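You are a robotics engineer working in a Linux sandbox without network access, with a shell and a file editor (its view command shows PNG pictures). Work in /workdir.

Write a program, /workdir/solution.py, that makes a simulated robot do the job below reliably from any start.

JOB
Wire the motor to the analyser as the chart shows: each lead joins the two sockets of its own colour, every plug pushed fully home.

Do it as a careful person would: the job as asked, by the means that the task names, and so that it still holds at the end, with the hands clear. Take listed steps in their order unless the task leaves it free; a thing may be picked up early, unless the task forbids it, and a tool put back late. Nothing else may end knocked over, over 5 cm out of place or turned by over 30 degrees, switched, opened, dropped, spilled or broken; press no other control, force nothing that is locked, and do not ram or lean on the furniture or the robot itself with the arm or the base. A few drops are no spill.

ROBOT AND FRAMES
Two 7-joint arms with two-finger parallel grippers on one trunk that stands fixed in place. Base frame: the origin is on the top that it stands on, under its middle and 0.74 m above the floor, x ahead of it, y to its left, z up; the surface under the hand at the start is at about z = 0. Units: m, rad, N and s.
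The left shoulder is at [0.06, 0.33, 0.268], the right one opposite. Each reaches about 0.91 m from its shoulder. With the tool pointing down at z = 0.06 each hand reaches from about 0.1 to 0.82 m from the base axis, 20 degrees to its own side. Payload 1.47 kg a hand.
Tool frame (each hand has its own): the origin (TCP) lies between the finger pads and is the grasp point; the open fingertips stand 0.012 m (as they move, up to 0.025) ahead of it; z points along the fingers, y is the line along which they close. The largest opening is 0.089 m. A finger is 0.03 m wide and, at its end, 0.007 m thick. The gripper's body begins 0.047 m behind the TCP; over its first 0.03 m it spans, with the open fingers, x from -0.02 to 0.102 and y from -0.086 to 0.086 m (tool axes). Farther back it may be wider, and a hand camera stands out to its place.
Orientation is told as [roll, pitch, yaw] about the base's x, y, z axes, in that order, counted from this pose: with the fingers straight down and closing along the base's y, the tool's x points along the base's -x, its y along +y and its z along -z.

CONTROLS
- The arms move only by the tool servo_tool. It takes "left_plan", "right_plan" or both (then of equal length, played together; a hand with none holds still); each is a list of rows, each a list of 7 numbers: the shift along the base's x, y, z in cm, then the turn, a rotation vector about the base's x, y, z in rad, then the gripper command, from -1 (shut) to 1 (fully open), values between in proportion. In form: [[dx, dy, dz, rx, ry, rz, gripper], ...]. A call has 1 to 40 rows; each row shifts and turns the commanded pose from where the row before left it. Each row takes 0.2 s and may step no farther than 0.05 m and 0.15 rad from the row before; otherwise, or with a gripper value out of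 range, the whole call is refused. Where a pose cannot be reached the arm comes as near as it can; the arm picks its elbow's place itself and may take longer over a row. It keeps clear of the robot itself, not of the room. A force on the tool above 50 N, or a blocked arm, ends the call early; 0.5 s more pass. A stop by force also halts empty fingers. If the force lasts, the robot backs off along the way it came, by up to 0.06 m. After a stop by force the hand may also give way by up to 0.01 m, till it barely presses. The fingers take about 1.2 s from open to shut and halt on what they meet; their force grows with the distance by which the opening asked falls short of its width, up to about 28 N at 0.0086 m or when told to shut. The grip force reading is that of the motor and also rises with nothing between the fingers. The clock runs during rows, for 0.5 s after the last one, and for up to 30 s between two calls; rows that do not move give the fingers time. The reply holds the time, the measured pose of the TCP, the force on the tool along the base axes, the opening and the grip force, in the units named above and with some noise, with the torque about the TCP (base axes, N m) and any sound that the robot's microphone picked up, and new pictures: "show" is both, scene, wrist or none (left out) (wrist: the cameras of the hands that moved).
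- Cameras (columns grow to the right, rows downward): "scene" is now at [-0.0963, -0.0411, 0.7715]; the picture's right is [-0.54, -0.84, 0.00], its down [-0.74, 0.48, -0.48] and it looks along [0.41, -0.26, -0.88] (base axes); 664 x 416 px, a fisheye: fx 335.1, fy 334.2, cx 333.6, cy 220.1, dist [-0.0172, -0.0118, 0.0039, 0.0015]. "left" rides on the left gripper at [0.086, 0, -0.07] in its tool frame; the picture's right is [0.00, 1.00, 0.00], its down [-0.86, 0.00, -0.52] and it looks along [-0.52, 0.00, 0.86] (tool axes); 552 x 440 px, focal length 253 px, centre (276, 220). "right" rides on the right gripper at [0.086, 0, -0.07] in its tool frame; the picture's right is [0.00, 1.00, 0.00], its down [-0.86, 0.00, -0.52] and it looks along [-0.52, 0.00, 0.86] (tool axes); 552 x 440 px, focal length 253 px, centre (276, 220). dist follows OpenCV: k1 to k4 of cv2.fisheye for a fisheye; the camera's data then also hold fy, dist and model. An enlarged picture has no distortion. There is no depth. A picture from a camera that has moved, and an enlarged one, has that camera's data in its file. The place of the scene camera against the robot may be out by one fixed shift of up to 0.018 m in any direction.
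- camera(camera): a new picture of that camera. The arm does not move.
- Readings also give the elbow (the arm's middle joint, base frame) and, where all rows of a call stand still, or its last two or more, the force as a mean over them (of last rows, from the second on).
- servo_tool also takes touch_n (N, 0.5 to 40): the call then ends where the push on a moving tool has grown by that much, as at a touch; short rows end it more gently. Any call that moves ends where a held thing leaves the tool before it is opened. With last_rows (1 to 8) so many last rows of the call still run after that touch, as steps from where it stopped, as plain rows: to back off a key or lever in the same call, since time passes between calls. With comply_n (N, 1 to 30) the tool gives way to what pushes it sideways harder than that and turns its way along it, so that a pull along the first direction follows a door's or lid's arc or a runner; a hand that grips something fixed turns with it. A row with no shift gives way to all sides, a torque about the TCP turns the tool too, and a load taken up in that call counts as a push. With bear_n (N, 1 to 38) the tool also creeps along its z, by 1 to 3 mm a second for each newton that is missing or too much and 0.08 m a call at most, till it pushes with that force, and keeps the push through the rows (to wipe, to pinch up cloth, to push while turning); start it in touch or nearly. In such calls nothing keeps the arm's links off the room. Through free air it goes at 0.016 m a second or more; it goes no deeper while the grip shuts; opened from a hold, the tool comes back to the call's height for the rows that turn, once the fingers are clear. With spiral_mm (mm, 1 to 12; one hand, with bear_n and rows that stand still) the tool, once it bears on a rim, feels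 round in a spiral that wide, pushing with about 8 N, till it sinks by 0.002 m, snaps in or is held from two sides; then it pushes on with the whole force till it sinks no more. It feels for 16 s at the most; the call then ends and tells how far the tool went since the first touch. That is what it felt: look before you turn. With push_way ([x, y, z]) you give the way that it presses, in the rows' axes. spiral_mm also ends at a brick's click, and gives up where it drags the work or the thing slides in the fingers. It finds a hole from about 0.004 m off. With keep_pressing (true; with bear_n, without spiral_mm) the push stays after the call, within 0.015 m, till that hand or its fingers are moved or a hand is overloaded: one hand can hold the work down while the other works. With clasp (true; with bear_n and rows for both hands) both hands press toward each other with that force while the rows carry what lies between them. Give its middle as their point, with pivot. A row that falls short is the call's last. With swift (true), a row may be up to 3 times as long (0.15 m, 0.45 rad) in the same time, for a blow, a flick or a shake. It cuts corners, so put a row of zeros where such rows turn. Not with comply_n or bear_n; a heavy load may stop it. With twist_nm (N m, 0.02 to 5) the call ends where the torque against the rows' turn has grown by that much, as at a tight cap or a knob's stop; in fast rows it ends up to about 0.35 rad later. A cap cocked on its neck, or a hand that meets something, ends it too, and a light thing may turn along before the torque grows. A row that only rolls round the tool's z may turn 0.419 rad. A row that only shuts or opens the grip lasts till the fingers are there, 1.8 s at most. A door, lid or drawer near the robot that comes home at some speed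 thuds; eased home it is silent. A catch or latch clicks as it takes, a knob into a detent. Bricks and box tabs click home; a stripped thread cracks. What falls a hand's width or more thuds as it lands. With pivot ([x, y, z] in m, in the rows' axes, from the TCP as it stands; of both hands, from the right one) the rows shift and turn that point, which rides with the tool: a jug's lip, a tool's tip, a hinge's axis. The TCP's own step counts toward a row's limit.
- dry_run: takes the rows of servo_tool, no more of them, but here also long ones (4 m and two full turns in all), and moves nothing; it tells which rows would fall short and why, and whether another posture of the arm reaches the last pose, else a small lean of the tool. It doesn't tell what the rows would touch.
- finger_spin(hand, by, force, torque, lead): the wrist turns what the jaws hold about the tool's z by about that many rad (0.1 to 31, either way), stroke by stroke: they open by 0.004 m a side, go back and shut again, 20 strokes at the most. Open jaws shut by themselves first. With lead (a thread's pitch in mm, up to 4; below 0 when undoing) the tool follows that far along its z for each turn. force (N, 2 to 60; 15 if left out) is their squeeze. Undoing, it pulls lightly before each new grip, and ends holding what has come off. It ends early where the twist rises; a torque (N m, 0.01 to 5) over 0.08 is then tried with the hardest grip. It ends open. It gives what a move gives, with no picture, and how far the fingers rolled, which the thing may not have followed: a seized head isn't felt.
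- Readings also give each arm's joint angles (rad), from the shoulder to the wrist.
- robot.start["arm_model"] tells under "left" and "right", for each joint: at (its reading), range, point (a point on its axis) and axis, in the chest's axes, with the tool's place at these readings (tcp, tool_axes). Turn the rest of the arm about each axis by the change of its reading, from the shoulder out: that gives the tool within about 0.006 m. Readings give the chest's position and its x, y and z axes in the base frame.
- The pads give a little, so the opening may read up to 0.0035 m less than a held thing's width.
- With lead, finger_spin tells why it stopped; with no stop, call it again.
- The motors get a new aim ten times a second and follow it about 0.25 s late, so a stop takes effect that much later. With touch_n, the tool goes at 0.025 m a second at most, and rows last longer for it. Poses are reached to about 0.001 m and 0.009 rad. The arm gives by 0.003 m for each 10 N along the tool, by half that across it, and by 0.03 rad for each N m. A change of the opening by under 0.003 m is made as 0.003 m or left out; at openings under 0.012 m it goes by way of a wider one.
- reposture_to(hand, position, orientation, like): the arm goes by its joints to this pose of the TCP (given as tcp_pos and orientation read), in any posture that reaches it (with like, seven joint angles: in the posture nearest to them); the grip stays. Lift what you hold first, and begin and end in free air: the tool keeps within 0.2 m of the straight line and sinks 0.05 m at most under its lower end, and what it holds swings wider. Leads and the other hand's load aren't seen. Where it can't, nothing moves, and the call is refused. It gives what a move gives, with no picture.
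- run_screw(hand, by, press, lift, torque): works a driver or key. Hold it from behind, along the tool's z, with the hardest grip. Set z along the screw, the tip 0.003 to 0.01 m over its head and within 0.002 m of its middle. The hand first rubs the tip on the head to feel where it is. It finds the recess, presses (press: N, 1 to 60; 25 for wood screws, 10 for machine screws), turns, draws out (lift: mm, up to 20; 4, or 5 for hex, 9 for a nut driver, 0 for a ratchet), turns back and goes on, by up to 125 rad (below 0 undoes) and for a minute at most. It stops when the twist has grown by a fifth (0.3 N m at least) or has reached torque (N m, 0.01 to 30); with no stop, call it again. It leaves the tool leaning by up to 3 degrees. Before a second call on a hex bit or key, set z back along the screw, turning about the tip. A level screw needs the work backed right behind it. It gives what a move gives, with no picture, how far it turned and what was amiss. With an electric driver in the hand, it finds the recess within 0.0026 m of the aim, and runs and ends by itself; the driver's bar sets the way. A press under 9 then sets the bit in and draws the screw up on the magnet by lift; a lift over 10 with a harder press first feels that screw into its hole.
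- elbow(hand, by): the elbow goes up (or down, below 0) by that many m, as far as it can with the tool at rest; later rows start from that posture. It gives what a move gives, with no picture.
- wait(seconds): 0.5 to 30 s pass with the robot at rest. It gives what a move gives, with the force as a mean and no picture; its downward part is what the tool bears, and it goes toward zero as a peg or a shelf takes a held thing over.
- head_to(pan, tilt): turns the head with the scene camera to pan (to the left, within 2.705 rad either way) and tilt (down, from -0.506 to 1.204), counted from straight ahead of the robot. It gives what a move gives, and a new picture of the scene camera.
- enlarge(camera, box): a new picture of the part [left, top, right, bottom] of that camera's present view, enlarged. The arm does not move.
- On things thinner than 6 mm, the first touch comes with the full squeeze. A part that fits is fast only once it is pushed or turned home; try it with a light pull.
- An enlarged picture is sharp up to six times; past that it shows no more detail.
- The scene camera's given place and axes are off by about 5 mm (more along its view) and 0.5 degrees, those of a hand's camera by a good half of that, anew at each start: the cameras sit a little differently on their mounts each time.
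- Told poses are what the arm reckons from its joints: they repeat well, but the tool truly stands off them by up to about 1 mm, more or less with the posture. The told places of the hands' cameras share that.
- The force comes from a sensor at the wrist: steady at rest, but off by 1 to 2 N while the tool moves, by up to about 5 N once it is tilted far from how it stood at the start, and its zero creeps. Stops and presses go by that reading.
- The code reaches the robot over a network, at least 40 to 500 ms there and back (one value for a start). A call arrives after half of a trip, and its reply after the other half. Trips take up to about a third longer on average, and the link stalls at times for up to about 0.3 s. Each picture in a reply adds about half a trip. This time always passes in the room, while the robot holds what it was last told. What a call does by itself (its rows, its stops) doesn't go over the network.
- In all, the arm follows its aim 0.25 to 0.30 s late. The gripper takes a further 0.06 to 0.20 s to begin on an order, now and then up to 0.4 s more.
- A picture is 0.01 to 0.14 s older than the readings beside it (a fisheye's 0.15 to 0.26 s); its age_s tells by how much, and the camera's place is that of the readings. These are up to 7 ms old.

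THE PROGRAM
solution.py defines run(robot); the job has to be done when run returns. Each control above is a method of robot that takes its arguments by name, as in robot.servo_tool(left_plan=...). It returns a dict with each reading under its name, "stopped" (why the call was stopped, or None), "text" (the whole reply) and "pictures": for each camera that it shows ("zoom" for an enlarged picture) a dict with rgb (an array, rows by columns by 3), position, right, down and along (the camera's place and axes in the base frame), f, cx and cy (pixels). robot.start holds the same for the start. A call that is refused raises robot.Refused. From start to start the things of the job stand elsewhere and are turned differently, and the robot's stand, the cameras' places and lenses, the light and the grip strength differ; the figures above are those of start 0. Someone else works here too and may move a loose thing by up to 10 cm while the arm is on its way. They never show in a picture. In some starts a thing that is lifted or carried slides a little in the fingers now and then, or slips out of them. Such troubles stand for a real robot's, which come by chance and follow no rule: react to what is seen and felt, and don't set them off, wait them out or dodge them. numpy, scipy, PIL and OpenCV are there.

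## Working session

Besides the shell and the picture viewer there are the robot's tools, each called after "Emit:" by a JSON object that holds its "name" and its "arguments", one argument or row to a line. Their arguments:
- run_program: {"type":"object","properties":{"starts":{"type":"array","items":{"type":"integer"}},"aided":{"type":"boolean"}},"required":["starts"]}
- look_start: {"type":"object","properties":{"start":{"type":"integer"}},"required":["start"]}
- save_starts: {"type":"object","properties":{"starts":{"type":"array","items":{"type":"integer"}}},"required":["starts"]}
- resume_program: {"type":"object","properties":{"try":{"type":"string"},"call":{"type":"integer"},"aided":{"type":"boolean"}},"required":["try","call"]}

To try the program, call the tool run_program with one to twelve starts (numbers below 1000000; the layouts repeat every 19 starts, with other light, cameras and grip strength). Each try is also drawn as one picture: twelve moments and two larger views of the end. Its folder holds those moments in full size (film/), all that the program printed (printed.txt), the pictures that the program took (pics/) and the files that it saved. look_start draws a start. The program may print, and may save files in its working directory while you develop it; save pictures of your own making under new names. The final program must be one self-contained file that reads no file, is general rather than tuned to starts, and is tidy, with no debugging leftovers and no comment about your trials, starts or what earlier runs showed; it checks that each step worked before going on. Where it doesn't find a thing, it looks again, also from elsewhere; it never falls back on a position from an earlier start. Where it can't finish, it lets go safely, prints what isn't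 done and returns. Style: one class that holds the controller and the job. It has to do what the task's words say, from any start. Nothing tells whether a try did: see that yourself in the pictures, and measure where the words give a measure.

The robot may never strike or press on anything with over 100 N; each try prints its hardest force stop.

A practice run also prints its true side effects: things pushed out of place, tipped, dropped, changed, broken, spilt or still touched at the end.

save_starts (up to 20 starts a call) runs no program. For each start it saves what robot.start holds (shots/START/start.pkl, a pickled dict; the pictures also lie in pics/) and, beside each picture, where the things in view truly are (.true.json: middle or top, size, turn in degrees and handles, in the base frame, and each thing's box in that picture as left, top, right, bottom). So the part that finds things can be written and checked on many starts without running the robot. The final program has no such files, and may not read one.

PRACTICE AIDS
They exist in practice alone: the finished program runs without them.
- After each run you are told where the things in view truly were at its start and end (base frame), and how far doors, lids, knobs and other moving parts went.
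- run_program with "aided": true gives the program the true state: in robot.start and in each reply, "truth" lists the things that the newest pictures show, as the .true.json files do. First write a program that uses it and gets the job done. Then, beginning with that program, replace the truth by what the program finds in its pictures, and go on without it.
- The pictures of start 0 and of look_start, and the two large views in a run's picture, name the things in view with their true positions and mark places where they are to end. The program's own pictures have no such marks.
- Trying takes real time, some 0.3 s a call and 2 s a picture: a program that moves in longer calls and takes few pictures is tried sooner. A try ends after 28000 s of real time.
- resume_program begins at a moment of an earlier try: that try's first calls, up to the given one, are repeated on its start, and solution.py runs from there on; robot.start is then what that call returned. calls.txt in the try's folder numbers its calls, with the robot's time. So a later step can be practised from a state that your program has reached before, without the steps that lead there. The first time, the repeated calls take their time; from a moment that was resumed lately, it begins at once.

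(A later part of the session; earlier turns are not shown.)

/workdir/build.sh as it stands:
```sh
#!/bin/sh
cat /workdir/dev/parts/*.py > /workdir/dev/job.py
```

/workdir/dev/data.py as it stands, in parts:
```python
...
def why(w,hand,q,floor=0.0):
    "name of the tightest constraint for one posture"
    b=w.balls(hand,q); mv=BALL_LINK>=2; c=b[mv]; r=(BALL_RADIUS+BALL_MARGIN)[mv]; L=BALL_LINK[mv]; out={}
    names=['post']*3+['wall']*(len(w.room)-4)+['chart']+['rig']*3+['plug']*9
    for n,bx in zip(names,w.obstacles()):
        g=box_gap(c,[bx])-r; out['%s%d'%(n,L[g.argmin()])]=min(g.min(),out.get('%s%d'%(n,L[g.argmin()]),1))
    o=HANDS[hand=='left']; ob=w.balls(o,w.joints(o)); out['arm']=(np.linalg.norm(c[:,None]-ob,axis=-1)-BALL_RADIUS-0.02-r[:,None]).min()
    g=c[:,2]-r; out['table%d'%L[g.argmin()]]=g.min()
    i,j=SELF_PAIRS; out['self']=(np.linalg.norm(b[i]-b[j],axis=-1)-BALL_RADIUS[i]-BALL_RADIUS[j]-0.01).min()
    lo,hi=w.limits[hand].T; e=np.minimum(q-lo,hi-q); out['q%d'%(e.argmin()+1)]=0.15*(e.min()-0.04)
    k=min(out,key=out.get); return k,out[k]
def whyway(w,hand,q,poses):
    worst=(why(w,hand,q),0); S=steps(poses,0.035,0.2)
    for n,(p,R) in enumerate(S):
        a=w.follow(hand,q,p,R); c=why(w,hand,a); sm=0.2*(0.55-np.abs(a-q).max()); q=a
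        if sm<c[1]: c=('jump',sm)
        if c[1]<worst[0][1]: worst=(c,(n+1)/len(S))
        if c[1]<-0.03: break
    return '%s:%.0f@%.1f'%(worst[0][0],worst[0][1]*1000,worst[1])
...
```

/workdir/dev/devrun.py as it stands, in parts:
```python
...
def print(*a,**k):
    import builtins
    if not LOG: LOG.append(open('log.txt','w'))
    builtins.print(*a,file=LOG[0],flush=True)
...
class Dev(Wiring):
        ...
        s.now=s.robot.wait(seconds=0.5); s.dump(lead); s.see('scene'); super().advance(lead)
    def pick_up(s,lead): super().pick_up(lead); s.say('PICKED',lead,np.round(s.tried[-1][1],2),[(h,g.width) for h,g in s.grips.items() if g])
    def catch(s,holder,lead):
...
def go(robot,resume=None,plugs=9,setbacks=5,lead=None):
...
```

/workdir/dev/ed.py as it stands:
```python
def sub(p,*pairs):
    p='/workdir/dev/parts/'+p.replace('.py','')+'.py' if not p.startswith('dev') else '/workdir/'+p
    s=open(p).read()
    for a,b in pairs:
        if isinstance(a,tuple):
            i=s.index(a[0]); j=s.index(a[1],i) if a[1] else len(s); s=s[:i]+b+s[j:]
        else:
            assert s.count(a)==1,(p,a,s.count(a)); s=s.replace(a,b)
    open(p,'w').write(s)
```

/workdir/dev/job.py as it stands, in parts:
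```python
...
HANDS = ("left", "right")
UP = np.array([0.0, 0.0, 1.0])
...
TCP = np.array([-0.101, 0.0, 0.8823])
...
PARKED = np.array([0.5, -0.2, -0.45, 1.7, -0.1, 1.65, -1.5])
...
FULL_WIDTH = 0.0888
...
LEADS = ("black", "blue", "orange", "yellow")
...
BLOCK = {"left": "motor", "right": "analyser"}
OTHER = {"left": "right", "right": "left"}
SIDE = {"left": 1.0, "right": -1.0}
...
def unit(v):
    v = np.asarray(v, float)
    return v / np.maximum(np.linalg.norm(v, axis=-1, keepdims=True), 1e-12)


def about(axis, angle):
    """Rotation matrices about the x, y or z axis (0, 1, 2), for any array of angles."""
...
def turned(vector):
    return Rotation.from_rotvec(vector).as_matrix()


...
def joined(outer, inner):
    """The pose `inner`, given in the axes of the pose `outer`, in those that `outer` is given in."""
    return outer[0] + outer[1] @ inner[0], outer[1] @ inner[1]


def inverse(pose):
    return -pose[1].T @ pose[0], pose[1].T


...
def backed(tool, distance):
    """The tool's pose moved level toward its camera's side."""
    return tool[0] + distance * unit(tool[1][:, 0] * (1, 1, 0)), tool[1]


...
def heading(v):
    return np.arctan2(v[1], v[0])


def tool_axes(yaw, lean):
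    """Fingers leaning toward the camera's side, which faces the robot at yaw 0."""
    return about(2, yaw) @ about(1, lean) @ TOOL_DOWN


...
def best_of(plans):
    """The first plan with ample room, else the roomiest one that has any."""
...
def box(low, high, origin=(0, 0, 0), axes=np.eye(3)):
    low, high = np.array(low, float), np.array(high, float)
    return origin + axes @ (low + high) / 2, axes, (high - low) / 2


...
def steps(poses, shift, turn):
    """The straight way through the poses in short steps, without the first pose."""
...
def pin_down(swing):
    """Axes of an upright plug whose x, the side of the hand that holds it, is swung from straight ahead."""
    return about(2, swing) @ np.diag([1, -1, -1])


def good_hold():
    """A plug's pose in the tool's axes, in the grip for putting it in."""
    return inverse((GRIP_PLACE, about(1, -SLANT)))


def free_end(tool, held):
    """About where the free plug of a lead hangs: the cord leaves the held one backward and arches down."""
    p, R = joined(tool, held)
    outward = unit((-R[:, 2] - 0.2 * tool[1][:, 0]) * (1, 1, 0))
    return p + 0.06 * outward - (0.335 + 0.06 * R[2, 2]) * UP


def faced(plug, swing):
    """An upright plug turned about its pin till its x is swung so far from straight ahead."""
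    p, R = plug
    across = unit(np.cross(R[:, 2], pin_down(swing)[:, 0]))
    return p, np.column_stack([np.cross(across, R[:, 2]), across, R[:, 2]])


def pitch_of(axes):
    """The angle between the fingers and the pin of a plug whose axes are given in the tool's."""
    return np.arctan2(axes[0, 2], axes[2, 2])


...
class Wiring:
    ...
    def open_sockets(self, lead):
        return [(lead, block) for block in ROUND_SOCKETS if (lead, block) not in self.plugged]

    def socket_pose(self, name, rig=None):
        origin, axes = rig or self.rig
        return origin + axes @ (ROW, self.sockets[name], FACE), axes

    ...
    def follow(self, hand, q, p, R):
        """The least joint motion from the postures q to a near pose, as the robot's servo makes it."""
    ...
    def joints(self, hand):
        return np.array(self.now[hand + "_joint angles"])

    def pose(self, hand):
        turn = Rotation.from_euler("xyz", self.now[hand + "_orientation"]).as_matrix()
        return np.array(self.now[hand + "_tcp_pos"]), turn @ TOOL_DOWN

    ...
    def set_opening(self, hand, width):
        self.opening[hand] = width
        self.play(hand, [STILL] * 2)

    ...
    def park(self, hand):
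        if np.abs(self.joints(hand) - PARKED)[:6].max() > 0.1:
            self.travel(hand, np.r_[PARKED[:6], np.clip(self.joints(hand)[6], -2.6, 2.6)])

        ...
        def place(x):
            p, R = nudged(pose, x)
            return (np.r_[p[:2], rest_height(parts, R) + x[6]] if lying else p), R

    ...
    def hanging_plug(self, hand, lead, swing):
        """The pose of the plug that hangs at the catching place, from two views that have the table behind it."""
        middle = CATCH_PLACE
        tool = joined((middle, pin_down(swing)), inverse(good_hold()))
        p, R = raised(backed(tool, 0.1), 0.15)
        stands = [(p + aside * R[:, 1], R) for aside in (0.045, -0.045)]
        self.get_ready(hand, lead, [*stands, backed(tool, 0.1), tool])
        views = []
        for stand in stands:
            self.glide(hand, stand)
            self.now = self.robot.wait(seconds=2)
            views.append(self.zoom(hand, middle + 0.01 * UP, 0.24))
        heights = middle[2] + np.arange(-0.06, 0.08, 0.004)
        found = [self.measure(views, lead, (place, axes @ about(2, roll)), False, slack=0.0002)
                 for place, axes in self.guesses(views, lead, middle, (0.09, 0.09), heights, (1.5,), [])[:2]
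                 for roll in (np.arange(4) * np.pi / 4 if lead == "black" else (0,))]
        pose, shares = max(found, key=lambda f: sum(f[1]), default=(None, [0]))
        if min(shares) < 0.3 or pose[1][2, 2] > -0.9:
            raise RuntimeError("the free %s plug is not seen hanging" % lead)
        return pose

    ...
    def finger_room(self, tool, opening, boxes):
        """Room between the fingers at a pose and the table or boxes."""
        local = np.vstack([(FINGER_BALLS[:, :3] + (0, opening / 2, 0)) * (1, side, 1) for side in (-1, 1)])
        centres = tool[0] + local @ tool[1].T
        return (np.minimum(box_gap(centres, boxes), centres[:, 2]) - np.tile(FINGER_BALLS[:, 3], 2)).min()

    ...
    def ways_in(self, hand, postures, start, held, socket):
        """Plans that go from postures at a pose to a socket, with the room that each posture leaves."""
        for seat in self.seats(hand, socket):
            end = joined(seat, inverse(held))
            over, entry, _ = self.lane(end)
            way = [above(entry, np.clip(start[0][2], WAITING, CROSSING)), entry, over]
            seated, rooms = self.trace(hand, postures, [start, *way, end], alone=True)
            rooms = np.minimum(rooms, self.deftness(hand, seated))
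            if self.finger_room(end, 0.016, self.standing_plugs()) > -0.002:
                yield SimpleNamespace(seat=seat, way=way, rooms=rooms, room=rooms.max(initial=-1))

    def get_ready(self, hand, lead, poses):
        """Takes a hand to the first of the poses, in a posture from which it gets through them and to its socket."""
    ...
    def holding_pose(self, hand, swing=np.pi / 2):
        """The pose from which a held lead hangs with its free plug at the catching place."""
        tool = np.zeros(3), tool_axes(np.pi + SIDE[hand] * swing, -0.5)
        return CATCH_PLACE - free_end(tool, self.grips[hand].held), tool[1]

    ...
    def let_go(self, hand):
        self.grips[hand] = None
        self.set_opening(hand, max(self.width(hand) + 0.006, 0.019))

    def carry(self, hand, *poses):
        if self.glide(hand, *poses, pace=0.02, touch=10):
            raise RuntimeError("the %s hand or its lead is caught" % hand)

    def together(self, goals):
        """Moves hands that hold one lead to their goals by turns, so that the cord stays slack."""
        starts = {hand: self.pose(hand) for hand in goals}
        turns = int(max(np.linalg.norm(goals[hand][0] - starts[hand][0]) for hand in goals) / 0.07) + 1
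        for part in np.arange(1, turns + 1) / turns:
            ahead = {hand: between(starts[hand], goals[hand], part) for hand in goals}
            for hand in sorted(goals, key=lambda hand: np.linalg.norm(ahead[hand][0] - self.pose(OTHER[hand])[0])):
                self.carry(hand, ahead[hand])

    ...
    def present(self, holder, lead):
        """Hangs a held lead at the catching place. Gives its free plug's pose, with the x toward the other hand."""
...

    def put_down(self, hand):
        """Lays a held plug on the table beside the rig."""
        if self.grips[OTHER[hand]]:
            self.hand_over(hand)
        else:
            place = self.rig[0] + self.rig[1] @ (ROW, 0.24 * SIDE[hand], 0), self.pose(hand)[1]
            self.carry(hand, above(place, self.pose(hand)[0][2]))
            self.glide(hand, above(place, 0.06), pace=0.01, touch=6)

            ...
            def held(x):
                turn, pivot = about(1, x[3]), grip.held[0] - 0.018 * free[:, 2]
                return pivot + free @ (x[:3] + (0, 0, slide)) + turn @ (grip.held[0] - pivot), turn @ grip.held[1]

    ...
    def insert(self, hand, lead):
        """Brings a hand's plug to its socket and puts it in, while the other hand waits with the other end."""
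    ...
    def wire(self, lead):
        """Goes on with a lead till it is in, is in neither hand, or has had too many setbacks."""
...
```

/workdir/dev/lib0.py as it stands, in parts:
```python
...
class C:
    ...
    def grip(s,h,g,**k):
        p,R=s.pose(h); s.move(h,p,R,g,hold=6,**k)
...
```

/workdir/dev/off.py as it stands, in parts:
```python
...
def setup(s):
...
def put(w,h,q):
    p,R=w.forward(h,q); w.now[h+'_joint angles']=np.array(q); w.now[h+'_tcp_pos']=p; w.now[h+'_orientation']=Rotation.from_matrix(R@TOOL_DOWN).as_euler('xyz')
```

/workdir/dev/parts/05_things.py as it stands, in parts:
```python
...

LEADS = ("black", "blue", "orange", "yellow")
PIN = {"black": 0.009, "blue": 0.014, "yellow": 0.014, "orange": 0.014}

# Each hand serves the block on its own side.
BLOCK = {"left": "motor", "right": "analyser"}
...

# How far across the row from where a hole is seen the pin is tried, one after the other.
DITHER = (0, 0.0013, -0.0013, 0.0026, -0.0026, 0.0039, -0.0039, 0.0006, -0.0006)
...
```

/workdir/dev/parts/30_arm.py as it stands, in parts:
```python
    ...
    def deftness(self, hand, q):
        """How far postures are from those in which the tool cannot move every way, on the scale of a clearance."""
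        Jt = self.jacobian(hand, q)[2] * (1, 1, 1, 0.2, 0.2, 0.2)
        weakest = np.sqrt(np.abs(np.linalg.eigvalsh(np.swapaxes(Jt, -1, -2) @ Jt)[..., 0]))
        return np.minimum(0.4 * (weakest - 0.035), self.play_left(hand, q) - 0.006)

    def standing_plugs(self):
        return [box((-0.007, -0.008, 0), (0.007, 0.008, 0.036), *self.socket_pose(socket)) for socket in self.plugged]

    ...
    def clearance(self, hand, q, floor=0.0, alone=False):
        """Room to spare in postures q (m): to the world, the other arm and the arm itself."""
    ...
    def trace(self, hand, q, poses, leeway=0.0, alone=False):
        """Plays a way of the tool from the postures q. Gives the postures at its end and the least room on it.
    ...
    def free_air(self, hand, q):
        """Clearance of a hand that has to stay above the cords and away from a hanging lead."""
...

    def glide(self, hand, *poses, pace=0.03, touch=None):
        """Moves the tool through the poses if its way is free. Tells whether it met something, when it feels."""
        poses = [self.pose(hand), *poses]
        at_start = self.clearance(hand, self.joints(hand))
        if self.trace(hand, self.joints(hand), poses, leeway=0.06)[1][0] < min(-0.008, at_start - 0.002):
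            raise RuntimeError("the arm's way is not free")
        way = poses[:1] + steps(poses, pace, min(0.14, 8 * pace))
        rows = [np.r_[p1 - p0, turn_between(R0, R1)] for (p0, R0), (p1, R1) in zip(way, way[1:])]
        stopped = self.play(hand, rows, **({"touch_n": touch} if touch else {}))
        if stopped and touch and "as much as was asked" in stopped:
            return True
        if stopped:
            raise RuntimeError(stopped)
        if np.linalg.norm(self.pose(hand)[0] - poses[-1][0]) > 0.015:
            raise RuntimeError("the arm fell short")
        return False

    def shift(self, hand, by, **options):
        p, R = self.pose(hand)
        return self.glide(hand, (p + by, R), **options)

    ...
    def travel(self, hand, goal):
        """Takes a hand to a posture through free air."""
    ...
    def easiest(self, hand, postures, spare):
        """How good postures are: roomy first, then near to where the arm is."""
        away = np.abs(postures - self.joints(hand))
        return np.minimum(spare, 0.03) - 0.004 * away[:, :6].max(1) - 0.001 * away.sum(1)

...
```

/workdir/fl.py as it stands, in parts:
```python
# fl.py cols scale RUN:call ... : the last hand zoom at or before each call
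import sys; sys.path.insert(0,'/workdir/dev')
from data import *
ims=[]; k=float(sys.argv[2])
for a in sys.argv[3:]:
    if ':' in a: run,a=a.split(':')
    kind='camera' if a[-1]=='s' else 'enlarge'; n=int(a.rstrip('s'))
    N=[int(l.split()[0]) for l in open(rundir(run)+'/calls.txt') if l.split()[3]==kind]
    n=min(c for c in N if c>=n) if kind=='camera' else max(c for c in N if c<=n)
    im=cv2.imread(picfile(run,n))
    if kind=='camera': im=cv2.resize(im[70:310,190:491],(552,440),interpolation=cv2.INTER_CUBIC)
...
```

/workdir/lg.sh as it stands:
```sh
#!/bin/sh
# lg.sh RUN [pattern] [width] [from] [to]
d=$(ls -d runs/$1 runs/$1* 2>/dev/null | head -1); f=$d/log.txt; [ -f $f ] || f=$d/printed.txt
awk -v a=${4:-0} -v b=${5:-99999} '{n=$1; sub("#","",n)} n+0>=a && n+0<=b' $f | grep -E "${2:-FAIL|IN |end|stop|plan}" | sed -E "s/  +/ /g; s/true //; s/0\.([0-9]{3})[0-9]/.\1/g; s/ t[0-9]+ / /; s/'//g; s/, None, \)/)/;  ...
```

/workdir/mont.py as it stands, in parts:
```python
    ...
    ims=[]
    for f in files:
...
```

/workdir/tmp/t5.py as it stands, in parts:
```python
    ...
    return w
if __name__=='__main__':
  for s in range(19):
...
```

```bash
cd /workdir; cat > tmp/e2.py <<'E'
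import sys; sys.path.insert(0,'/workdir/dev')
from ed import sub
sub('05_things',
 (('# Where the free plug','# Heights of the TCP'),'''# Where the free plug of a lifted lead is to hang. A hand's swing is the direction of its camera's side, from
# straight ahead toward its own side: the ranges for holding and for catching, and the pairs that are tried first.
CATCH_PLACE = np.array([0.25, 0.0, 0.26])
HOLDING_SWINGS, CATCH_SWINGS = (0.45, 2.0), (0.5, 1.95)
FIRST_SWINGS = ((1.57, 1.4), (1.9, 1.0), (1.2, 1.8))

'''))
sub('16_plugs',('unit((-R[:, 2] - 0.2 * tool[1][:, 0]) * (1, 1, 0))','unit(-R[:, 2] * (1, 1, 0))'))
sub('20_class',('        self.snapped = False\n','        self.snapped = False\n        self.random = np.random.default_rng(0)\n'))
sub('30_arm',
 ('''        rng = np.random.default_rng(0)
        for spread in (0.25, 0.5, 0.9):
            share = rng.uniform(0, 0.7, (80, 1))
            vias = (1 - share) * (start + goal) / 2 + share * PARKED + rng.normal(0, spread, (80, 7))
''','''        for spread in (0.1, 0.25, 0.5, 0.9):
            share = self.random.uniform(0, 1, (80, 7))
            vias = (1 - share) * (start + goal) / 2 + share * PARKED + self.random.normal(0, spread, (80, 7))
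'''))
sub('50_find',('        rng = np.random.default_rng(0)\n',''),
 ('rng.normal(0, 0.004','self.random.normal(0, 0.004'),('rng.normal(0, 0.25','self.random.normal(0, 0.25'),
 ('self.get_ready(hand, lead, [*stands, backed(tool, 0.1), tool])','self.get_ready(hand, lead, [*stands, backed(tool, 0.07), tool])'))
sub('55_plan',('SIDE[hand] * swing, -0.5)\n        return CATCH','SIDE[hand] * swing, -0.25)\n        return CATCH'))
sub('58_lead',
 (('    def present(','        self.glide(hand, tool)\n'),'''    def present(self, holder, lead):
        """Hangs a held lead at the catching place. Gives its free plug's pose, with the x toward the other hand."""
        hand = OTHER[holder]
        turn, swing = FIRST_SWINGS[self.setbacks[lead] % len(FIRST_SWINGS)]
        holding = self.holding_pose(holder, turn)
        if np.linalg.norm(self.pose(holder)[0] - holding[0]) > 0.01:
            self.park(hand)
            self.get_ready(holder, lead, [holding])
        self.dangling = [box((-0.01, -0.01, -0.02), (0.01, 0.01, 0.22), CATCH_PLACE)]
        for _ in range(3):
            plug = self.hanging_plug(hand, lead, SIDE[hand] * swing)
            facing = (SIDE[hand] * heading(plug[1][:, 0]) + 0.7) % np.pi - 0.7 if lead == "black" else swing
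            if abs(facing - swing) < 0.45:
                return faced(plug, SIDE[hand] * facing)
            swing = np.clip(facing, *CATCH_SWINGS)
            turns = np.linspace(turn, np.clip(turn + facing - swing, *HOLDING_SWINGS), 4)
            if swing != facing:
                self.park(hand)
                self.carry(holder, *(self.holding_pose(holder, turn) for turn in turns))
                turn = turns[-1]
        raise RuntimeError("the hanging %s plug does not face the %s hand" % (lead, hand))

    def catch(self, holder, lead):
        """Takes the free plug of a held lead with the other hand, in the grip for putting it in."""
        hand = OTHER[holder]
        self.set_opening(hand, FULL_WIDTH)
        plug = self.present(holder, lead)
        tool = joined(plug, inverse(good_hold()))
        self.glide(hand, backed(tool, 0.07), pace=0.02)
        self.glide(hand, tool, pace=0.01)
'''),
 (('        holding = self.holding_pose(OTHER[hand])','        self.let_go(hand)'),'''        other = OTHER[hand]
        self.together({hand: (CATCH_PLACE + (0, 0.13 * SIDE[hand], 0.17), tool_axes(np.pi + SIDE[hand] * np.pi / 2, -0.6))})
        self.carry(other, self.holding_pose(other))
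'''))
E
python3 tmp/e2.py; ./build.sh
cat > dev/fake.py <<'E'
"Kinematic stand-in for the robot, to test the planning offline."
import sys,traceback; sys.path.insert(0,'/workdir/dev')
from off import *
class Robot:
    Refused=KeyError
    def __init__(s,w): s.w=w; s.n=0; s.far=0; s.big=0
    def note(s):
        w=s.w
        if all(w.grips.values()):
            a,b=(joined(w.pose(h),w.grips[h].held) for h in HANDS); s.far=max(s.far,np.linalg.norm(a[0]-0.034*a[1][:,2]-b[0]+0.034*b[1][:,2]))
        for h,g in w.grips.items():
            if g and w.lead and (w.lead,BLOCK[OTHER[h]]) in w.plugged:
                a=joined(w.pose(h),g.held); s.far=max(s.far,np.linalg.norm(a[0]-0.034*a[1][:,2]-w.socket_pose((w.lead,BLOCK[OTHER[h]]))[0]-0.034*UP))
    def servo_tool(s,left_plan=None,right_plan=None,**o):
        w=s.w; s.n+=1
        for h,rows in zip(HANDS,(left_plan,right_plan)):
            for r in rows or []:
                p,R=w.pose(h); q=w.follow(h,w.joints(h),p+np.array(r[:3])/100,turned(r[3:6])@R); put(w,h,np.clip(q,*w.limits[h].T)); s.note()
                w.now[h+'_width']=max((r[6]+1)/2*FULL_WIDTH,0.017 if w.lead=='black' else 0.013)
        w.now['stopped']=None; w.now['text']=''; return w.now
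    def reposture_to(s,hand,position,orientation,like):
        s.big=max(s.big,np.abs(np.array(like)-s.w.joints(hand))[:6].max()); put(s.w,hand,like); s.n+=1; s.note(); s.w.now['stopped']=None; return s.w.now
    def wait(s,seconds): return s.w.now
class Fake(Wiring):
    lead=None
    def zoom(s,*a): return None
    def spot(s,views,lead,guess): return guess
    def search_for(s,lead): pass
    def guesses(s,*a): return [(CATCH_PLACE,np.eye(3))]
    def measure(s,*a,**k):
        h=[h for h in HANDS if s.grips[h]][0]; tool=s.pose(h); g=s.grips[h]
        if not hasattr(g,'off'):
            r=s.rnd; g.off=r.normal(0,0.015,3)*(1,1,0.3); g.R=turned(r.normal(0,0.15,3)*(1,1,0))@pin_down(r.normal(0,0.8))
        Z=about(2,heading(tool[1][:,0]))
        return (free_end(tool,g.held)+Z@g.off,Z@g.R),[0.6,0.6]
    def enter(s,hand,grip,socket,seat): s.glide(hand,joined(seat,inverse(grip.held)))
    def push_home(s,hand,grip,*a):
        if s.rnd.random()<s.flaky: grip.chances=0; raise RuntimeError('FLAKE')
    def advance(s,lead): s.lead=lead; super().advance(lead)
    def attempt(s,step,*a):
        try: step(*a); return True
        except RuntimeError as e:
            s.fails.append('%s:%s[%s]%s'%(s.lead[:3],str(e)[:28],' '.join(f.name for f in traceback.extract_tb(e.__traceback__) if 'job.py' in f.filename and f.name not in('advance','glide','carry')),s.__dict__.pop('why',''))); return False
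    def glide(s,hand,*poses,**o):
        try: return super().glide(hand,*poses,**o)
        except RuntimeError as e: s.why=' '+hand[0]+' '+whyway(s,hand,s.joints(hand),[s.pose(hand),*poses]); raise
def fake(s,seed=0,flaky=0):
    w=setup(s); del w.travel; w.__class__=Fake; w.robot=Robot(w); w.rnd=np.random.default_rng(seed*100+s); w.fails=[]; w.flaky=flaky; w.now['stopped']=None
    return w
if __name__=='__main__':
    seed=int(sys.argv[1]); flaky=float(sys.argv[2])
    for s in map(int,sys.argv[3:]):
        w=fake(s,seed,flaky); t=time.time()
        for lead in LEADS:
            for k in range(3):
                if w.open_sockets(lead) and w.setbacks[lead]<6:
                    for h in HANDS: w.attempt(w.park,h)
                    job.MOST_SETBACKS=6; w.wire(lead)
            w.loose[lead]=[]
        print(s,'in',len(w.plugged),'calls',w.robot.n,'far %.3f big %.1f'%(w.robot.far,w.robot.big),'%.0fs'%(time.time()-t))
        for f in dict.fromkeys(w.fails):
            if 'FLAKE' not in f: print('    ',w.fails.count(f),f,flush=True)
E
(python3 dev/fake.py 0 0 0 1 2 3 4 5 6 7 8 9 > tmp/f1.txt 2>&1 &  python3 dev/fake.py 0 0 10 11 12 13 14 15 16 17 18 > tmp/f2.txt 2>&1; wait); cat tmp/f1.txt tmp/f2.txt
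```

```text
0 in 4 calls 150 far 0.287 big 1.7 3s
     6 bla:the arm's way is not free[hand_over together] r jump:-498@0.5
     1 bla:the arm's way is not free[put_down hand_over] r jump:-144@0.2
     1 bla:the arm's way is not free[put_down] r jump:-93@0.1
     6 yel:the right hand has no postur[catch present get_ready]
1 in 4 calls 137 far 0.286 big 1.1 3s
     6 blu:the left hand has no posture[catch present get_ready]
     1 blu:the arm's way is not free[put_down] l wall4:-26@1.0
     6 ora:the right hand has no postur[catch present get_ready]
2 in 4 calls 174 far 0.285 big 1.5 3s
     6 bla:the free black plug is not s[catch present hanging_plug]
     6 yel:the right hand has no postur[catch present get_ready]
3 in 6 calls 186 far 0.281 big 1.2 5s
     6 yel:the left hand has no posture[catch present get_ready]
     1 yel:the arm's way is not free[put_down] l post3:-14@1.0
4 in 0 calls 83 far 0.283 big 1.1 2s
     6 bla:the arm's way is not free[hand_over together] l wall4:-28@1.0
     1 bla:the arm's way is not free[put_down hand_over together] l wall4:-28@1.0
     6 blu:the left hand has no posture[catch present get_ready]
     1 blu:the arm's way is not free[put_down] l wall4:-38@0.9
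     6 ora:the arm's way is not free[hand_over together] l wall4:-24@1.0
     1 ora:the arm's way is not free[put_down hand_over together] l wall4:-24@1.0
     6 yel:the right hand has no postur[catch present get_ready]
5 in 4 calls 152 far 0.282 big 1.5 5s
     6 bla:the arm's way is not free[hand_over together] l wall4:-21@1.0
     1 bla:the arm's way is not free[put_down hand_over together] l wall4:-21@1.0
     1 bla:the arm's way is not free[put_down] r q4:-23@1.0
     6 yel:the left hand has no posture[catch present get_ready]
6 in 6 calls 180 far 0.283 big 1.2 4s
     6 yel:the right hand has no postur[catch present get_ready]
7 in 4 calls 140 far 0.288 big 2.0 3s
     6 bla:the left hand has no posture[catch present get_ready]
     1 bla:the arm's way is not free[put_down] l wall4:-31@0.7
     6 ora:the right hand has no postur[catch present get_ready]
     1 yel:the arm's way is not free[hand_over shift] l wall4:-8@1.0
8 in 4 calls 143 far 0.289 big 1.5 3s
     6 blu:the left hand has no posture[catch present get_ready]
     1 blu:the arm's way is not free[put_down] l wall4:-38@0.7
     6 ora:the right hand has no postur[catch present get_ready]
     1 ora:the arm's way is not free[put_down] r q4:-41@1.0
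9 in 6 calls 207 far 0.294 big 1.5 5s
     1 bla:the arm's way is not free[catch] r arm:-14@1.0
     6 ora:the arm's way is not free[hand_over together] l wall4:-24@1.0
     1 ora:the arm's way is not free[put_down hand_over together] l wall4:-24@1.0
10 in 4 calls 135 far 0.289 big 1.1 3s
     6 bla:the left hand has no posture[catch present get_ready]
     1 bla:the arm's way is not free[put_down] l wall4:-29@1.0
     6 blu:the left hand has no posture[catch present get_ready]
     1 blu:the arm's way is not free[put_down] l wall4:-30@0.9
11 in 6 calls 181 far 0.283 big 1.7 4s
     6 ora:the right hand has no postur[catch present get_ready]
     1 ora:the arm fell short[put_down] r q4:-17@1.0
12 in 6 calls 176 far 0.285 big 1.5 4s
     6 yel:the right hand has no postur[catch present get_ready]
13 in 4 calls 137 far 0.281 big 1.7 3s
     6 bla:the right hand has no postur[catch present get_ready]
     6 blu:the left hand has no posture[catch present get_ready]
     1 blu:the arm's way is not free[put_down] l wall4:-29@1.0
14 in 6 calls 180 far 0.292 big 1.5 4s
     6 yel:the right hand has no postur[catch present get_ready]
15 in 4 calls 150 far 0.286 big 1.7 4s
     1 bla:the arm's way is not free[hand_over together] l wall4:-13@1.0
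     5 bla:the arm's way is not free[hand_over together] l wall4:-14@1.0
     1 bla:the arm's way is not free[put_down hand_over together] l wall4:-14@1.0
     6 yel:the right hand has no postur[catch present get_ready]
     1 yel:the arm's way is not free[put_down] r q4:-27@1.0
16 in 4 calls 149 far 0.288 big 1.6 5s
     6 bla:the arm's way is not free[hand_over together] l wall4:-24@1.0
     1 bla:the arm's way is not free[put_down hand_over together] l wall4:-24@1.0
     6 yel:the left hand has no posture[catch present get_ready]
17 in 4 calls 223 far 0.287 big 1.5 5s
     6 bla:the arm's way is not free[catch] r arm:-17@1.0
     1 bla:the arm's way is not free[put_down] l wall4:-30@0.3
     6 yel:the right hand has no postur[catch present get_ready]
18 in 6 calls 178 far 0.282 big 1.5 4s
     6 ora:the right hand has no postur[catch present get_ready]
```

```bash
cd /workdir; cat > tmp/e3.py <<'E'
import sys; sys.path.insert(0,'/workdir/dev')
from ed import sub
sub('55_plan',
 (('    def get_ready','    def waiting_pose'),'''    def get_ready(self, hand, poses, lead=None):
        """Takes a hand to the first of the poses, in a posture that gets it through them and on to a lead's socket."""
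        postures = self.postures(hand, *poses[0], step=0.1)
        ends, rooms = self.trace(hand, postures, poses)
        rooms = np.min([rooms, self.free_air(hand, postures), self.deftness(hand, postures)], 0)
        if lead and (rooms > 0).any():
            plan = best_of(self.ways_in(hand, ends, poses[-1], good_hold(), (lead, BLOCK[hand])))
            rooms = np.minimum(rooms, plan.rooms if plan else -1)
        if not (rooms > 0).any():
            raise RuntimeError("the %s hand has no posture for its next moves" % hand)
        self.travel(hand, postures[self.easiest(hand, postures, 3 * rooms).argmax()])

    def holding_axes(self, hand, swing, lean):
        """The tool's axes with its body swung and leaning to the hand's own side, and the held cord leaving inward."""
        flipped = pitch_of(self.grips[hand].held[1]) < 0
        return tool_axes(np.pi + SIDE[hand] * swing, -lean) @ about(2, np.pi * flipped)

    def holding_pose(self, hand, swing=np.pi / 2):
        """The pose from which a held lead hangs with its free plug at the catching place."""
        R = self.holding_axes(hand, swing, 0.25)
        return CATCH_PLACE - free_end((np.zeros(3), R), self.grips[hand].held), R

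    def giving_pose(self, hand):
        """The pose in which a hand lets go of its end of a lead, when the other one holds it up."""
        return CATCH_PLACE + (0, 0.13 * SIDE[hand], 0.17), self.holding_axes(hand, np.pi / 2, 0.5)

'''))
sub('50_find',('self.get_ready(hand, lead, [*stands, backed(tool, 0.07), tool])','self.get_ready(hand, [*stands, backed(tool, 0.07), tool], lead)'))
sub('60_handle',('self.get_ready(hand, lead, [top])','self.get_ready(hand, [top], lead)'))
sub('58_lead',('''            self.get_ready(holder, lead, [holding])
''','''            self.get_ready(holder, [holding, self.giving_pose(holder)], lead if self.grips[holder].chances > 0 else None)
'''),
 (('        other = OTHER[hand]\n        self.together','        self.let_go(hand)'),'''        self.together({hand: self.giving_pose(hand)})
        self.carry(OTHER[hand], self.holding_pose(OTHER[hand]))
'''))
E
python3 tmp/e3.py; ./build.sh
cat > fk.sh <<'E'
#!/bin/sh
(python3 dev/fake.py $1 $2 0 1 2 3 4 5 6 7 8 9 > tmp/f1.txt 2>&1 &  python3 dev/fake.py $1 $2 10 11 12 13 14 15 16 17 18 > tmp/f2.txt 2>&1; wait); cat tmp/f1.txt tmp/f2.txt | grep -v put_down
E
chmod +x fk.sh; ./fk.sh 0 0
```

```text
0 in 4 calls 157 far 0.287 big 1.3 4s
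     6 bla:the arm's way is not free[hand_over together] r jump:-1709@0.5
     6 yel:the left hand has no posture[catch present hanging_plug get_ready]
1 in 6 calls 182 far 0.286 big 1.1 6s
     6 yel:the left hand has no posture[catch present hanging_plug get_ready]
2 in 4 calls 177 far 0.284 big 1.7 5s
     6 bla:the free black plug is not s[catch present hanging_plug]
     6 yel:the left hand has no posture[catch present hanging_plug get_ready]
3 in 6 calls 193 far 0.281 big 1.2 7s
     6 yel:the right hand has no postur[catch present hanging_plug get_ready]
4 in 6 calls 196 far 0.285 big 1.3 6s
     6 yel:the left hand has no posture[catch present hanging_plug get_ready]
5 in 6 calls 196 far 0.289 big 1.5 8s
     6 yel:the right hand has no postur[catch present hanging_plug get_ready]
6 in 6 calls 187 far 0.283 big 1.2 6s
     6 yel:the left hand has no posture[catch present hanging_plug get_ready]
7 in 6 calls 183 far 0.288 big 1.8 8s
     6 yel:the right hand has no postur[catch present hanging_plug get_ready]
8 in 6 calls 187 far 0.288 big 1.5 7s
     6 yel:the right hand has no postur[catch present hanging_plug get_ready]
9 in 6 calls 202 far 0.294 big 1.5 7s
     1 bla:the arm's way is not free[catch] r arm:-14@1.0
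     6 yel:the right hand has no postur[catch present hanging_plug get_ready]
10 in 6 calls 186 far 0.286 big 1.2 5s
     6 yel:the left hand has no posture[catch present hanging_plug get_ready]
11 in 6 calls 184 far 0.283 big 1.4 6s
     6 yel:the left hand has no posture[catch present hanging_plug get_ready]
12 in 6 calls 183 far 0.285 big 1.5 6s
     6 yel:the left hand has no posture[catch present hanging_plug get_ready]
13 in 6 calls 190 far 0.286 big 1.5 6s
     6 yel:the left hand has no posture[catch present hanging_plug get_ready]
14 in 6 calls 187 far 0.292 big 1.5 6s
     6 yel:the left hand has no posture[catch present hanging_plug get_ready]
15 in 6 calls 185 far 0.282 big 2.0 6s
     6 yel:the left hand has no posture[catch present hanging_plug get_ready]
16 in 6 calls 241 far 0.293 big 1.5 9s
     2 bla:the arm's way is not free[insert together] l arm:-25@1.0
     2 bla:the arm's way is not free[insert together] l arm:-9@1.0
     6 yel:the right hand has no postur[catch present hanging_plug get_ready]
17 in 4 calls 233 far 0.286 big 1.5 7s
     6 bla:the arm's way is not free[catch] r arm:-17@1.0
     6 yel:the left hand has no posture[catch present hanging_plug get_ready]
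18 in 6 calls 183 far 0.281 big 1.5 7s
     6 yel:the right hand has no postur[catch present hanging_plug get_ready]
```

```bash
cd /workdir; cat > tmp/e4.py <<'E'
import sys; sys.path.insert(0,'/workdir/dev')
from ed import sub
sub('05_things',('LEADS = ("black", "blue", "orange", "yellow")\n','LEADS = ("yellow", "black", "blue", "orange")\n'),
 ('# Each hand serves','''# A plug in its socket: body and boot.
STANDING_BOXES = [((-0.0065, -0.0075, 0), (0.0065, 0.0075, 0.024)), ((-0.004, -0.004, 0), (0.004, 0.004, 0.036))]

# Each hand serves'''),
 ('# How far across the row','''# The distance between two hands on one lead at which the cord is slack and the hands are clear of each other.
SPAN = 0.22

# How far across the row'''))
sub('30_arm',('return [box((-0.007, -0.008, 0), (0.007, 0.008, 0.036), *self.socket_pose(socket)) for socket in self.plugged]',
 'return [box(*corners, *self.socket_pose(socket)) for socket in self.plugged for corners in STANDING_BOXES]'),
 (('        poses = [self.pose(hand), *poses]\n','        way = poses[:1]'),'''        if not self.is_free(hand, *poses):
            raise RuntimeError("the arm's way is not free")
        poses = [self.pose(hand), *poses]
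'''),
 ('    def glide(self','''    def is_free(self, hand, *poses):
        """Whether the tool can go through the poses from where it is."""
        room = self.trace(hand, self.joints(hand), [self.pose(hand), *poses], leeway=0.06)[1][0]
        return room >= min(-0.008, self.clearance(hand, self.joints(hand)) - 0.002)

    def glide(self'''))
sub('50_find',('pose[1][2, 2] > -0.9','pose[1][2, 2] > -0.75'))
sub('55_plan',('self.finger_room(end, 0.016, self.standing_plugs()) > -0.002','self.finger_room(end, 0.015, self.standing_plugs()) > -0.001'))
sub('58_lead',
 (('        starts = {hand: self.pose(hand)','    def pick_up'),'''        ways = {hand: steps([self.pose(hand), goal], 0.05, 0.5) for hand, goal in goals.items()}
        while any(ways.values()):
            hand = min((hand for hand in ways if ways[hand]), key=lambda hand: (
                not self.is_free(hand, ways[hand][0]), abs(np.linalg.norm(ways[hand][0][0] - self.pose(OTHER[hand])[0]) - SPAN)))
            if np.linalg.norm(ways[hand][0][0] - self.pose(OTHER[hand])[0]) > SPAN + 0.11:
                raise RuntimeError("the hands cannot move on without straining the lead")
            self.carry(hand, ways[hand].pop(0))

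'''),
 (('        self.together({hand: self.giving_pose(hand)})','    def put_down'),'''        if not self.attempt(self.together, {hand: self.giving_pose(hand), OTHER[hand]: self.holding_pose(OTHER[hand])}):
            hand = min(HANDS, key=lambda hand: self.pose(hand)[0][2])
        self.let_go(hand)
        self.set_opening(hand, FULL_WIDTH)
        self.shift(hand, (0, 0.06 * SIDE[hand], 0))

'''))
E
python3 tmp/e4.py; ./build.sh; sed -i "s/        for lead in LEADS:/        for lead in (LEADS[::-1] if seed%2 else LEADS):/" dev/fake.py; sed -i "s/+\['rig'\]\*3+\['plug'\]\*9/+['rig']*3+['plug']*18/" dev/data.py; ./fk.sh 1 0
```

```text
0 in 8 calls 243 far 0.282 big 1.8 5s
1 in 8 calls 250 far 0.284 big 1.4 5s
2 in 8 calls 249 far 0.284 big 1.4 5s
3 in 8 calls 246 far 0.283 big 1.3 5s
4 in 8 calls 248 far 0.283 big 1.4 5s
5 in 8 calls 250 far 0.294 big 1.5 6s
6 in 8 calls 241 far 0.285 big 1.2 5s
7 in 8 calls 258 far 0.290 big 1.9 7s
     1 bla:the arm fell short[catch present] l q4:-41@0.3
8 in 8 calls 246 far 0.289 big 1.7 6s
9 in 8 calls 250 far 0.281 big 2.0 5s
10 in 8 calls 248 far 0.292 big 2.4 5s
11 in 8 calls 242 far 0.294 big 1.5 6s
12 in 8 calls 247 far 0.291 big 1.5 5s
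13 in 8 calls 254 far 0.282 big 1.5 5s
14 in 8 calls 249 far 0.286 big 1.6 5s
15 in 8 calls 243 far 0.285 big 1.7 6s
16 in 8 calls 242 far 0.280 big 1.6 6s
17 in 8 calls 248 far 0.293 big 1.5 5s
18 in 8 calls 240 far 0.282 big 1.5 5s
```

```bash
cd /workdir; cat > solution.py <<'E'
import sys; sys.path.insert(0,'/workdir/dev')
import devrun
def run(robot): devrun.go(robot,setbacks=4)
E
```

```text
(no output)
```

Emit:
{"name": "run_program", "arguments": {
  "starts": [41],
  "aided": true
}}

```text
start 41: the program ran to its end; ended at 874 s after 444 calls; force stops 0; side effects: sensor lead is still touched; picture: runs/036_start41/film.png
truly, at the start (base frame, m): blue phase lead middle [0.409, -0.269, 0.003]; blue phase plug middle [0.317, -0.213, 0.006], turned 69.0 degrees; blue phase plug middle [0.302, -0.252, 0.006], turned 69.0 degrees; yellow phase lead middle [0.446, 0.405, 0.003]; yellow phase plug middle [0.338, 0.412, 0.006], turned 98.0 degrees; yellow phase plug middle [0.343, 0.37, 0.006], turned 98.0 degrees; orange phase lead middle [0.383, 0.21, 0.02]; orange phase plug middle [0.346, 0.253, 0.006], turned 56.0 degrees; orange phase plug middle [0.323, 0.218, 0.006], turned 56.0 degrees; sensor lead middle [0.36, -0.365, 0.003]; sensor plug middle [0.275, -0.301, 0.006], turned 64.0 degrees; sensor plug middle [0.257, -0.339, 0.006], turned 64.0 degrees; wiring chart middle [0.531, 0.077, 0.133], turned -88.0 degrees; motor test rig middle [0.25, 0.013, 0.027], turned -91.0 degrees
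truly, at the end (base frame, m): blue phase lead middle [0.409, -0.269, 0.003]; blue phase plug middle [0.317, -0.213, 0.006], turned 69.0 degrees; yellow phase lead middle [0.165, 0.004, 0.091]; yellow phase plug middle [0.213, -0.08, 0.055], turned -114.0 degrees; yellow phase plug middle [0.215, 0.108, 0.055], turned 0.0 degrees; orange phase lead middle [0.383, 0.21, 0.02]; orange phase plug middle [0.346, 0.253, 0.006], turned 56.0 degrees; orange phase plug middle [0.323, 0.218, 0.006], turned 56.0 degrees; sensor lead middle [0.224, 0.01, 0.448]; sensor plug middle [0.238, 0.001, 0.269], turned 160.0 degrees; motor test rig middle [0.25, 0.013, 0.027], turned -91.0 degrees
```

```bash
cd /workdir; ./lg.sh 036 'FAIL|IN |end|stop|blocked|[A-Z]{6}|hanging|spot|press|look|heard|refus' 190
```

```text
#26 spot [.331 .369 .006] h-173 t1.2 r2 [0.37 0.75] | err [-1.2 1. 0.8] yaw188 tilt0
#30 PICKED yellow [3.14 0. 0.03] [(left, .012)]
#41 FAIL the free yellow plug is not seen hanging [advance, catch, present, hanging_plug]
#54 hanging [ 6. -26. -6.] tilt4 to73 x54 [0.81 0.85] | err [-0.2 -3.3 0.7] yaw-78 tilt87
#60 CAUGHT right w.013 [-11.0 0.0 31.4] b35.2 | err [ 0. -3.1 1.6] yaw-78 tilt86
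#75 HANDED left
#89 hanging [-21. 3. -3.] tilt19 to-25 x175 [0.75 0.63] | err [-1.3 1.1 0.2] yaw153 tilt71
#95 CAUGHT left w.012 [-10.2 0.0 30.9] b35.2 | err [ 0. -0.1 0.2] yaw151 tilt71
#111 look [-10.2 -0.3 31.2] b35.3 err [-0.1 0.4 0.1] yaw92 tilt89 z16.1 way [28.5 1.1] blind [-0.9 -0.2] [0.1 0.33 0.72 0.74]
#121 look [-10.3 -0.2 31.2] b35.4 err [-0.3 0.7 0.1] yaw91 tilt89 z1.1 way [9.1 0.6] blind [ 6.3 -0.3] [0.2 0.3 0.71 0.5 ]
#141 press 13 False z0 88.3 0.0,0,0 -0.1:-0,1,3 -0.1:-2,2,10 -0.2:-3,2,13 -3.6:-1,0,5 -5.8:-1,1,3 -6.1:-1,1,3 -6.7:-1,-1,5 -7.5:-2,1,8 -7.7:-3,-0,9 -8.3:-1,0,11 -8.9:-2,1,14 -8.5,-2,1
 #147 [heard: snap]
#148 press 18 True z0 79.8 0.0,-0,3 0.0:-1,1,7 0.0,1,10 -0.5:-1,-0,14 -3.5,-1,8 -3.5,-0,0
#149 IN (yellow, motor) | err [-0.9 -0.8 -1. ] yaw90 tilt89
#157 look [-11.0 1.3 31.2] b35.1 err [ 2.2 -2.1 2.3] yaw-20 tilt88 z16.3 way [26.8 1.5] blind [0. 1.3] [0.21 0.29 0.67 0.47]
#168 look [-11.0 1.2 31.0] b35.4 err [ 2.2 -1.6 2.3] yaw-21 tilt88 z2.3 way [13.2 -0.2] blind [11.9 -0.1] [0.34 0.36 0.66 0.26]
#186 press 13 False z0 87.2 0.0:-1,-0,4 -0.4:-1,-1,6 -2.7,-1,2 -3.4,-1,5 -4.0:-0,1,7 -4.2,-2,8 -5.0:-0,-0,11 -5.5:-2,-0,13 -5.6:-1,-1,14 -5.5,2,2
 #192 [heard: snap]
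#193 press 18 True z0 81.7 0.0,2,2 -0.1:-1,-1,9 -0.1:-2,-0,12 -0.3:-1,-3,14 -3.2,0,8 -3.2,3,-1
#194 IN (yellow, analyser) | err [ 0.2 -1.8 -1. ] yaw-20 tilt88
#207 spot [.264 -.296 .008] h155 t-6.4 r1 [0.7 0.13] | err [ 0.2 -1.1 1.2] yaw154 tilt0
#211 PICKED black [3.14 0. 0.03] [(right, .017)]
#222 hanging [ 9. 22. -3.] tilt4 to-57 x73 [0.54 0.42] | err [-1.4 0.3 -0.6] yaw75 tilt86
#228 CAUGHT left w.016 [-11.3 0.0 30.8] b35.2 | err [-0.4 -0.5 -0.5] yaw73 tilt86
#243 HANDED right
#253 hanging [-8. 3. -4.] tilt19 to47 x47 [0.41 0.57] | err [-0.8 -2.1 -0.5] yaw231 tilt72
#262 FAIL the free black plug is not seen hanging [advance, catch, present, hanging_plug]
#273 hanging [-9. 4. -5.] tilt17 to42 x54 [0.4 0.39] | err [-1.8 -0.7 -1.6] yaw231 tilt72
#282 hanging [-9. 0. -4.] tilt18 to43 x67 [0.34 0.41] | err [-2.1 -4.5 0.3] yaw231 tilt72
#288 CAUGHT right w.017 [-10.9 0.0 31.5] b35.1 | err [-2.2 -3.4 0.3] yaw248 tilt72
#306 look [-10.9 1.5 24.5] b35.0 err [ 0.9 -2.3 9.3] yaw0 tilt89 z22.8 way [42.7 1.9] blind [0.5 1.4] [0.14 0.11 0.64 0.85]
#324 look [-10.9 1.7 24.4] b35.0 err [ 1.2 -2.9 9.7] yaw0 tilt89 z9.3 way [28.8 -1.1] blind [10.4 -1.3] [0.29 0.33 0.72 0.85]
#324 FAIL the pin does not meet the rigs face [advance, insert, enter]
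#338 look [-11.6 -0.1 29.2] b35.6 err [-0.3 0. -0.1] yaw0 tilt90 z16.4 way [32. 1.4] blind [ 0. -0.3] [0.15 0.21 0.75 0.93]
#347 look [-11.7 -0.0 29.9] b36.1 err [-0.9 -0.3 -0.1] yaw0 tilt89 z0.4 way [10.4 -0.5] blind [ 9.6 -2. ] [0.31 0.43 0.74 0.95]
 #363 [heard: snap]
#364 press 13 True z0 81.9 0.0:-1,1,4 -0.5:-2,-1,6 -1.2:-2,1,8 -2.2:-0,0,9 -2.5:-1,0,10 -3.1:-1,1,13 -6.3:-0,0,8 -6.3,-3,-3
#366 press 18 True z0 75.6 0.0,-3,-3
#367 IN (black, motor) | err [-1.2 -1.3 -1.5] yaw0 tilt90
#375 look [-10.9 1.6 24.4] b35.0 err [ 1.6 -2.8 9.6] yaw-1 tilt90 z16.1 way [32.7 0.3] blind [ 0. -0.1] [0.24 0.4 0.65 0.77]
#393 look [-10.9 2.1 24.4] b35.1 err [ 1.9 -3.3 9.7] yaw-1 tilt89 z9.2 way [28.6 -0. ] blind [9.9 0.2] [0.33 0.39 0.68 0.82]
#393 FAIL the pin does not meet the rigs face [advance, insert, enter]
 #404 [heard: pop]
#405 UNPLUGGED left
#424 HANDED right
#434 hanging [-15. 12. -9.] tilt24 to50 x54 [0.58 0.65] | err [-5.1 5.6 -6.5] yaw236 tilt65
#443 hanging [-11. 5. -4.] tilt25 to73 x66 [0.41 0.49] | err [-1. -1.2 -1.4] yaw250 tilt65
#443 blocked self:-52@1.0 [ 0.53 -1.03 0.01 2.4 0.39 1.3 2.47]
#443 FAIL the arms way is not free [advance, catch, glide]
#444 end 2 {yellow: 1, black: 4, blue: 0, orange: 0}
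```

```bash
cd /workdir; python3 fl.py 4 0.62 036:38 036:41 036:86 036:89 036:250 036:253 036:259 036:262 036:288 036:306 036:324 036:338 036:431 036:434 036:440 036:443
```

```text
(no output)
```

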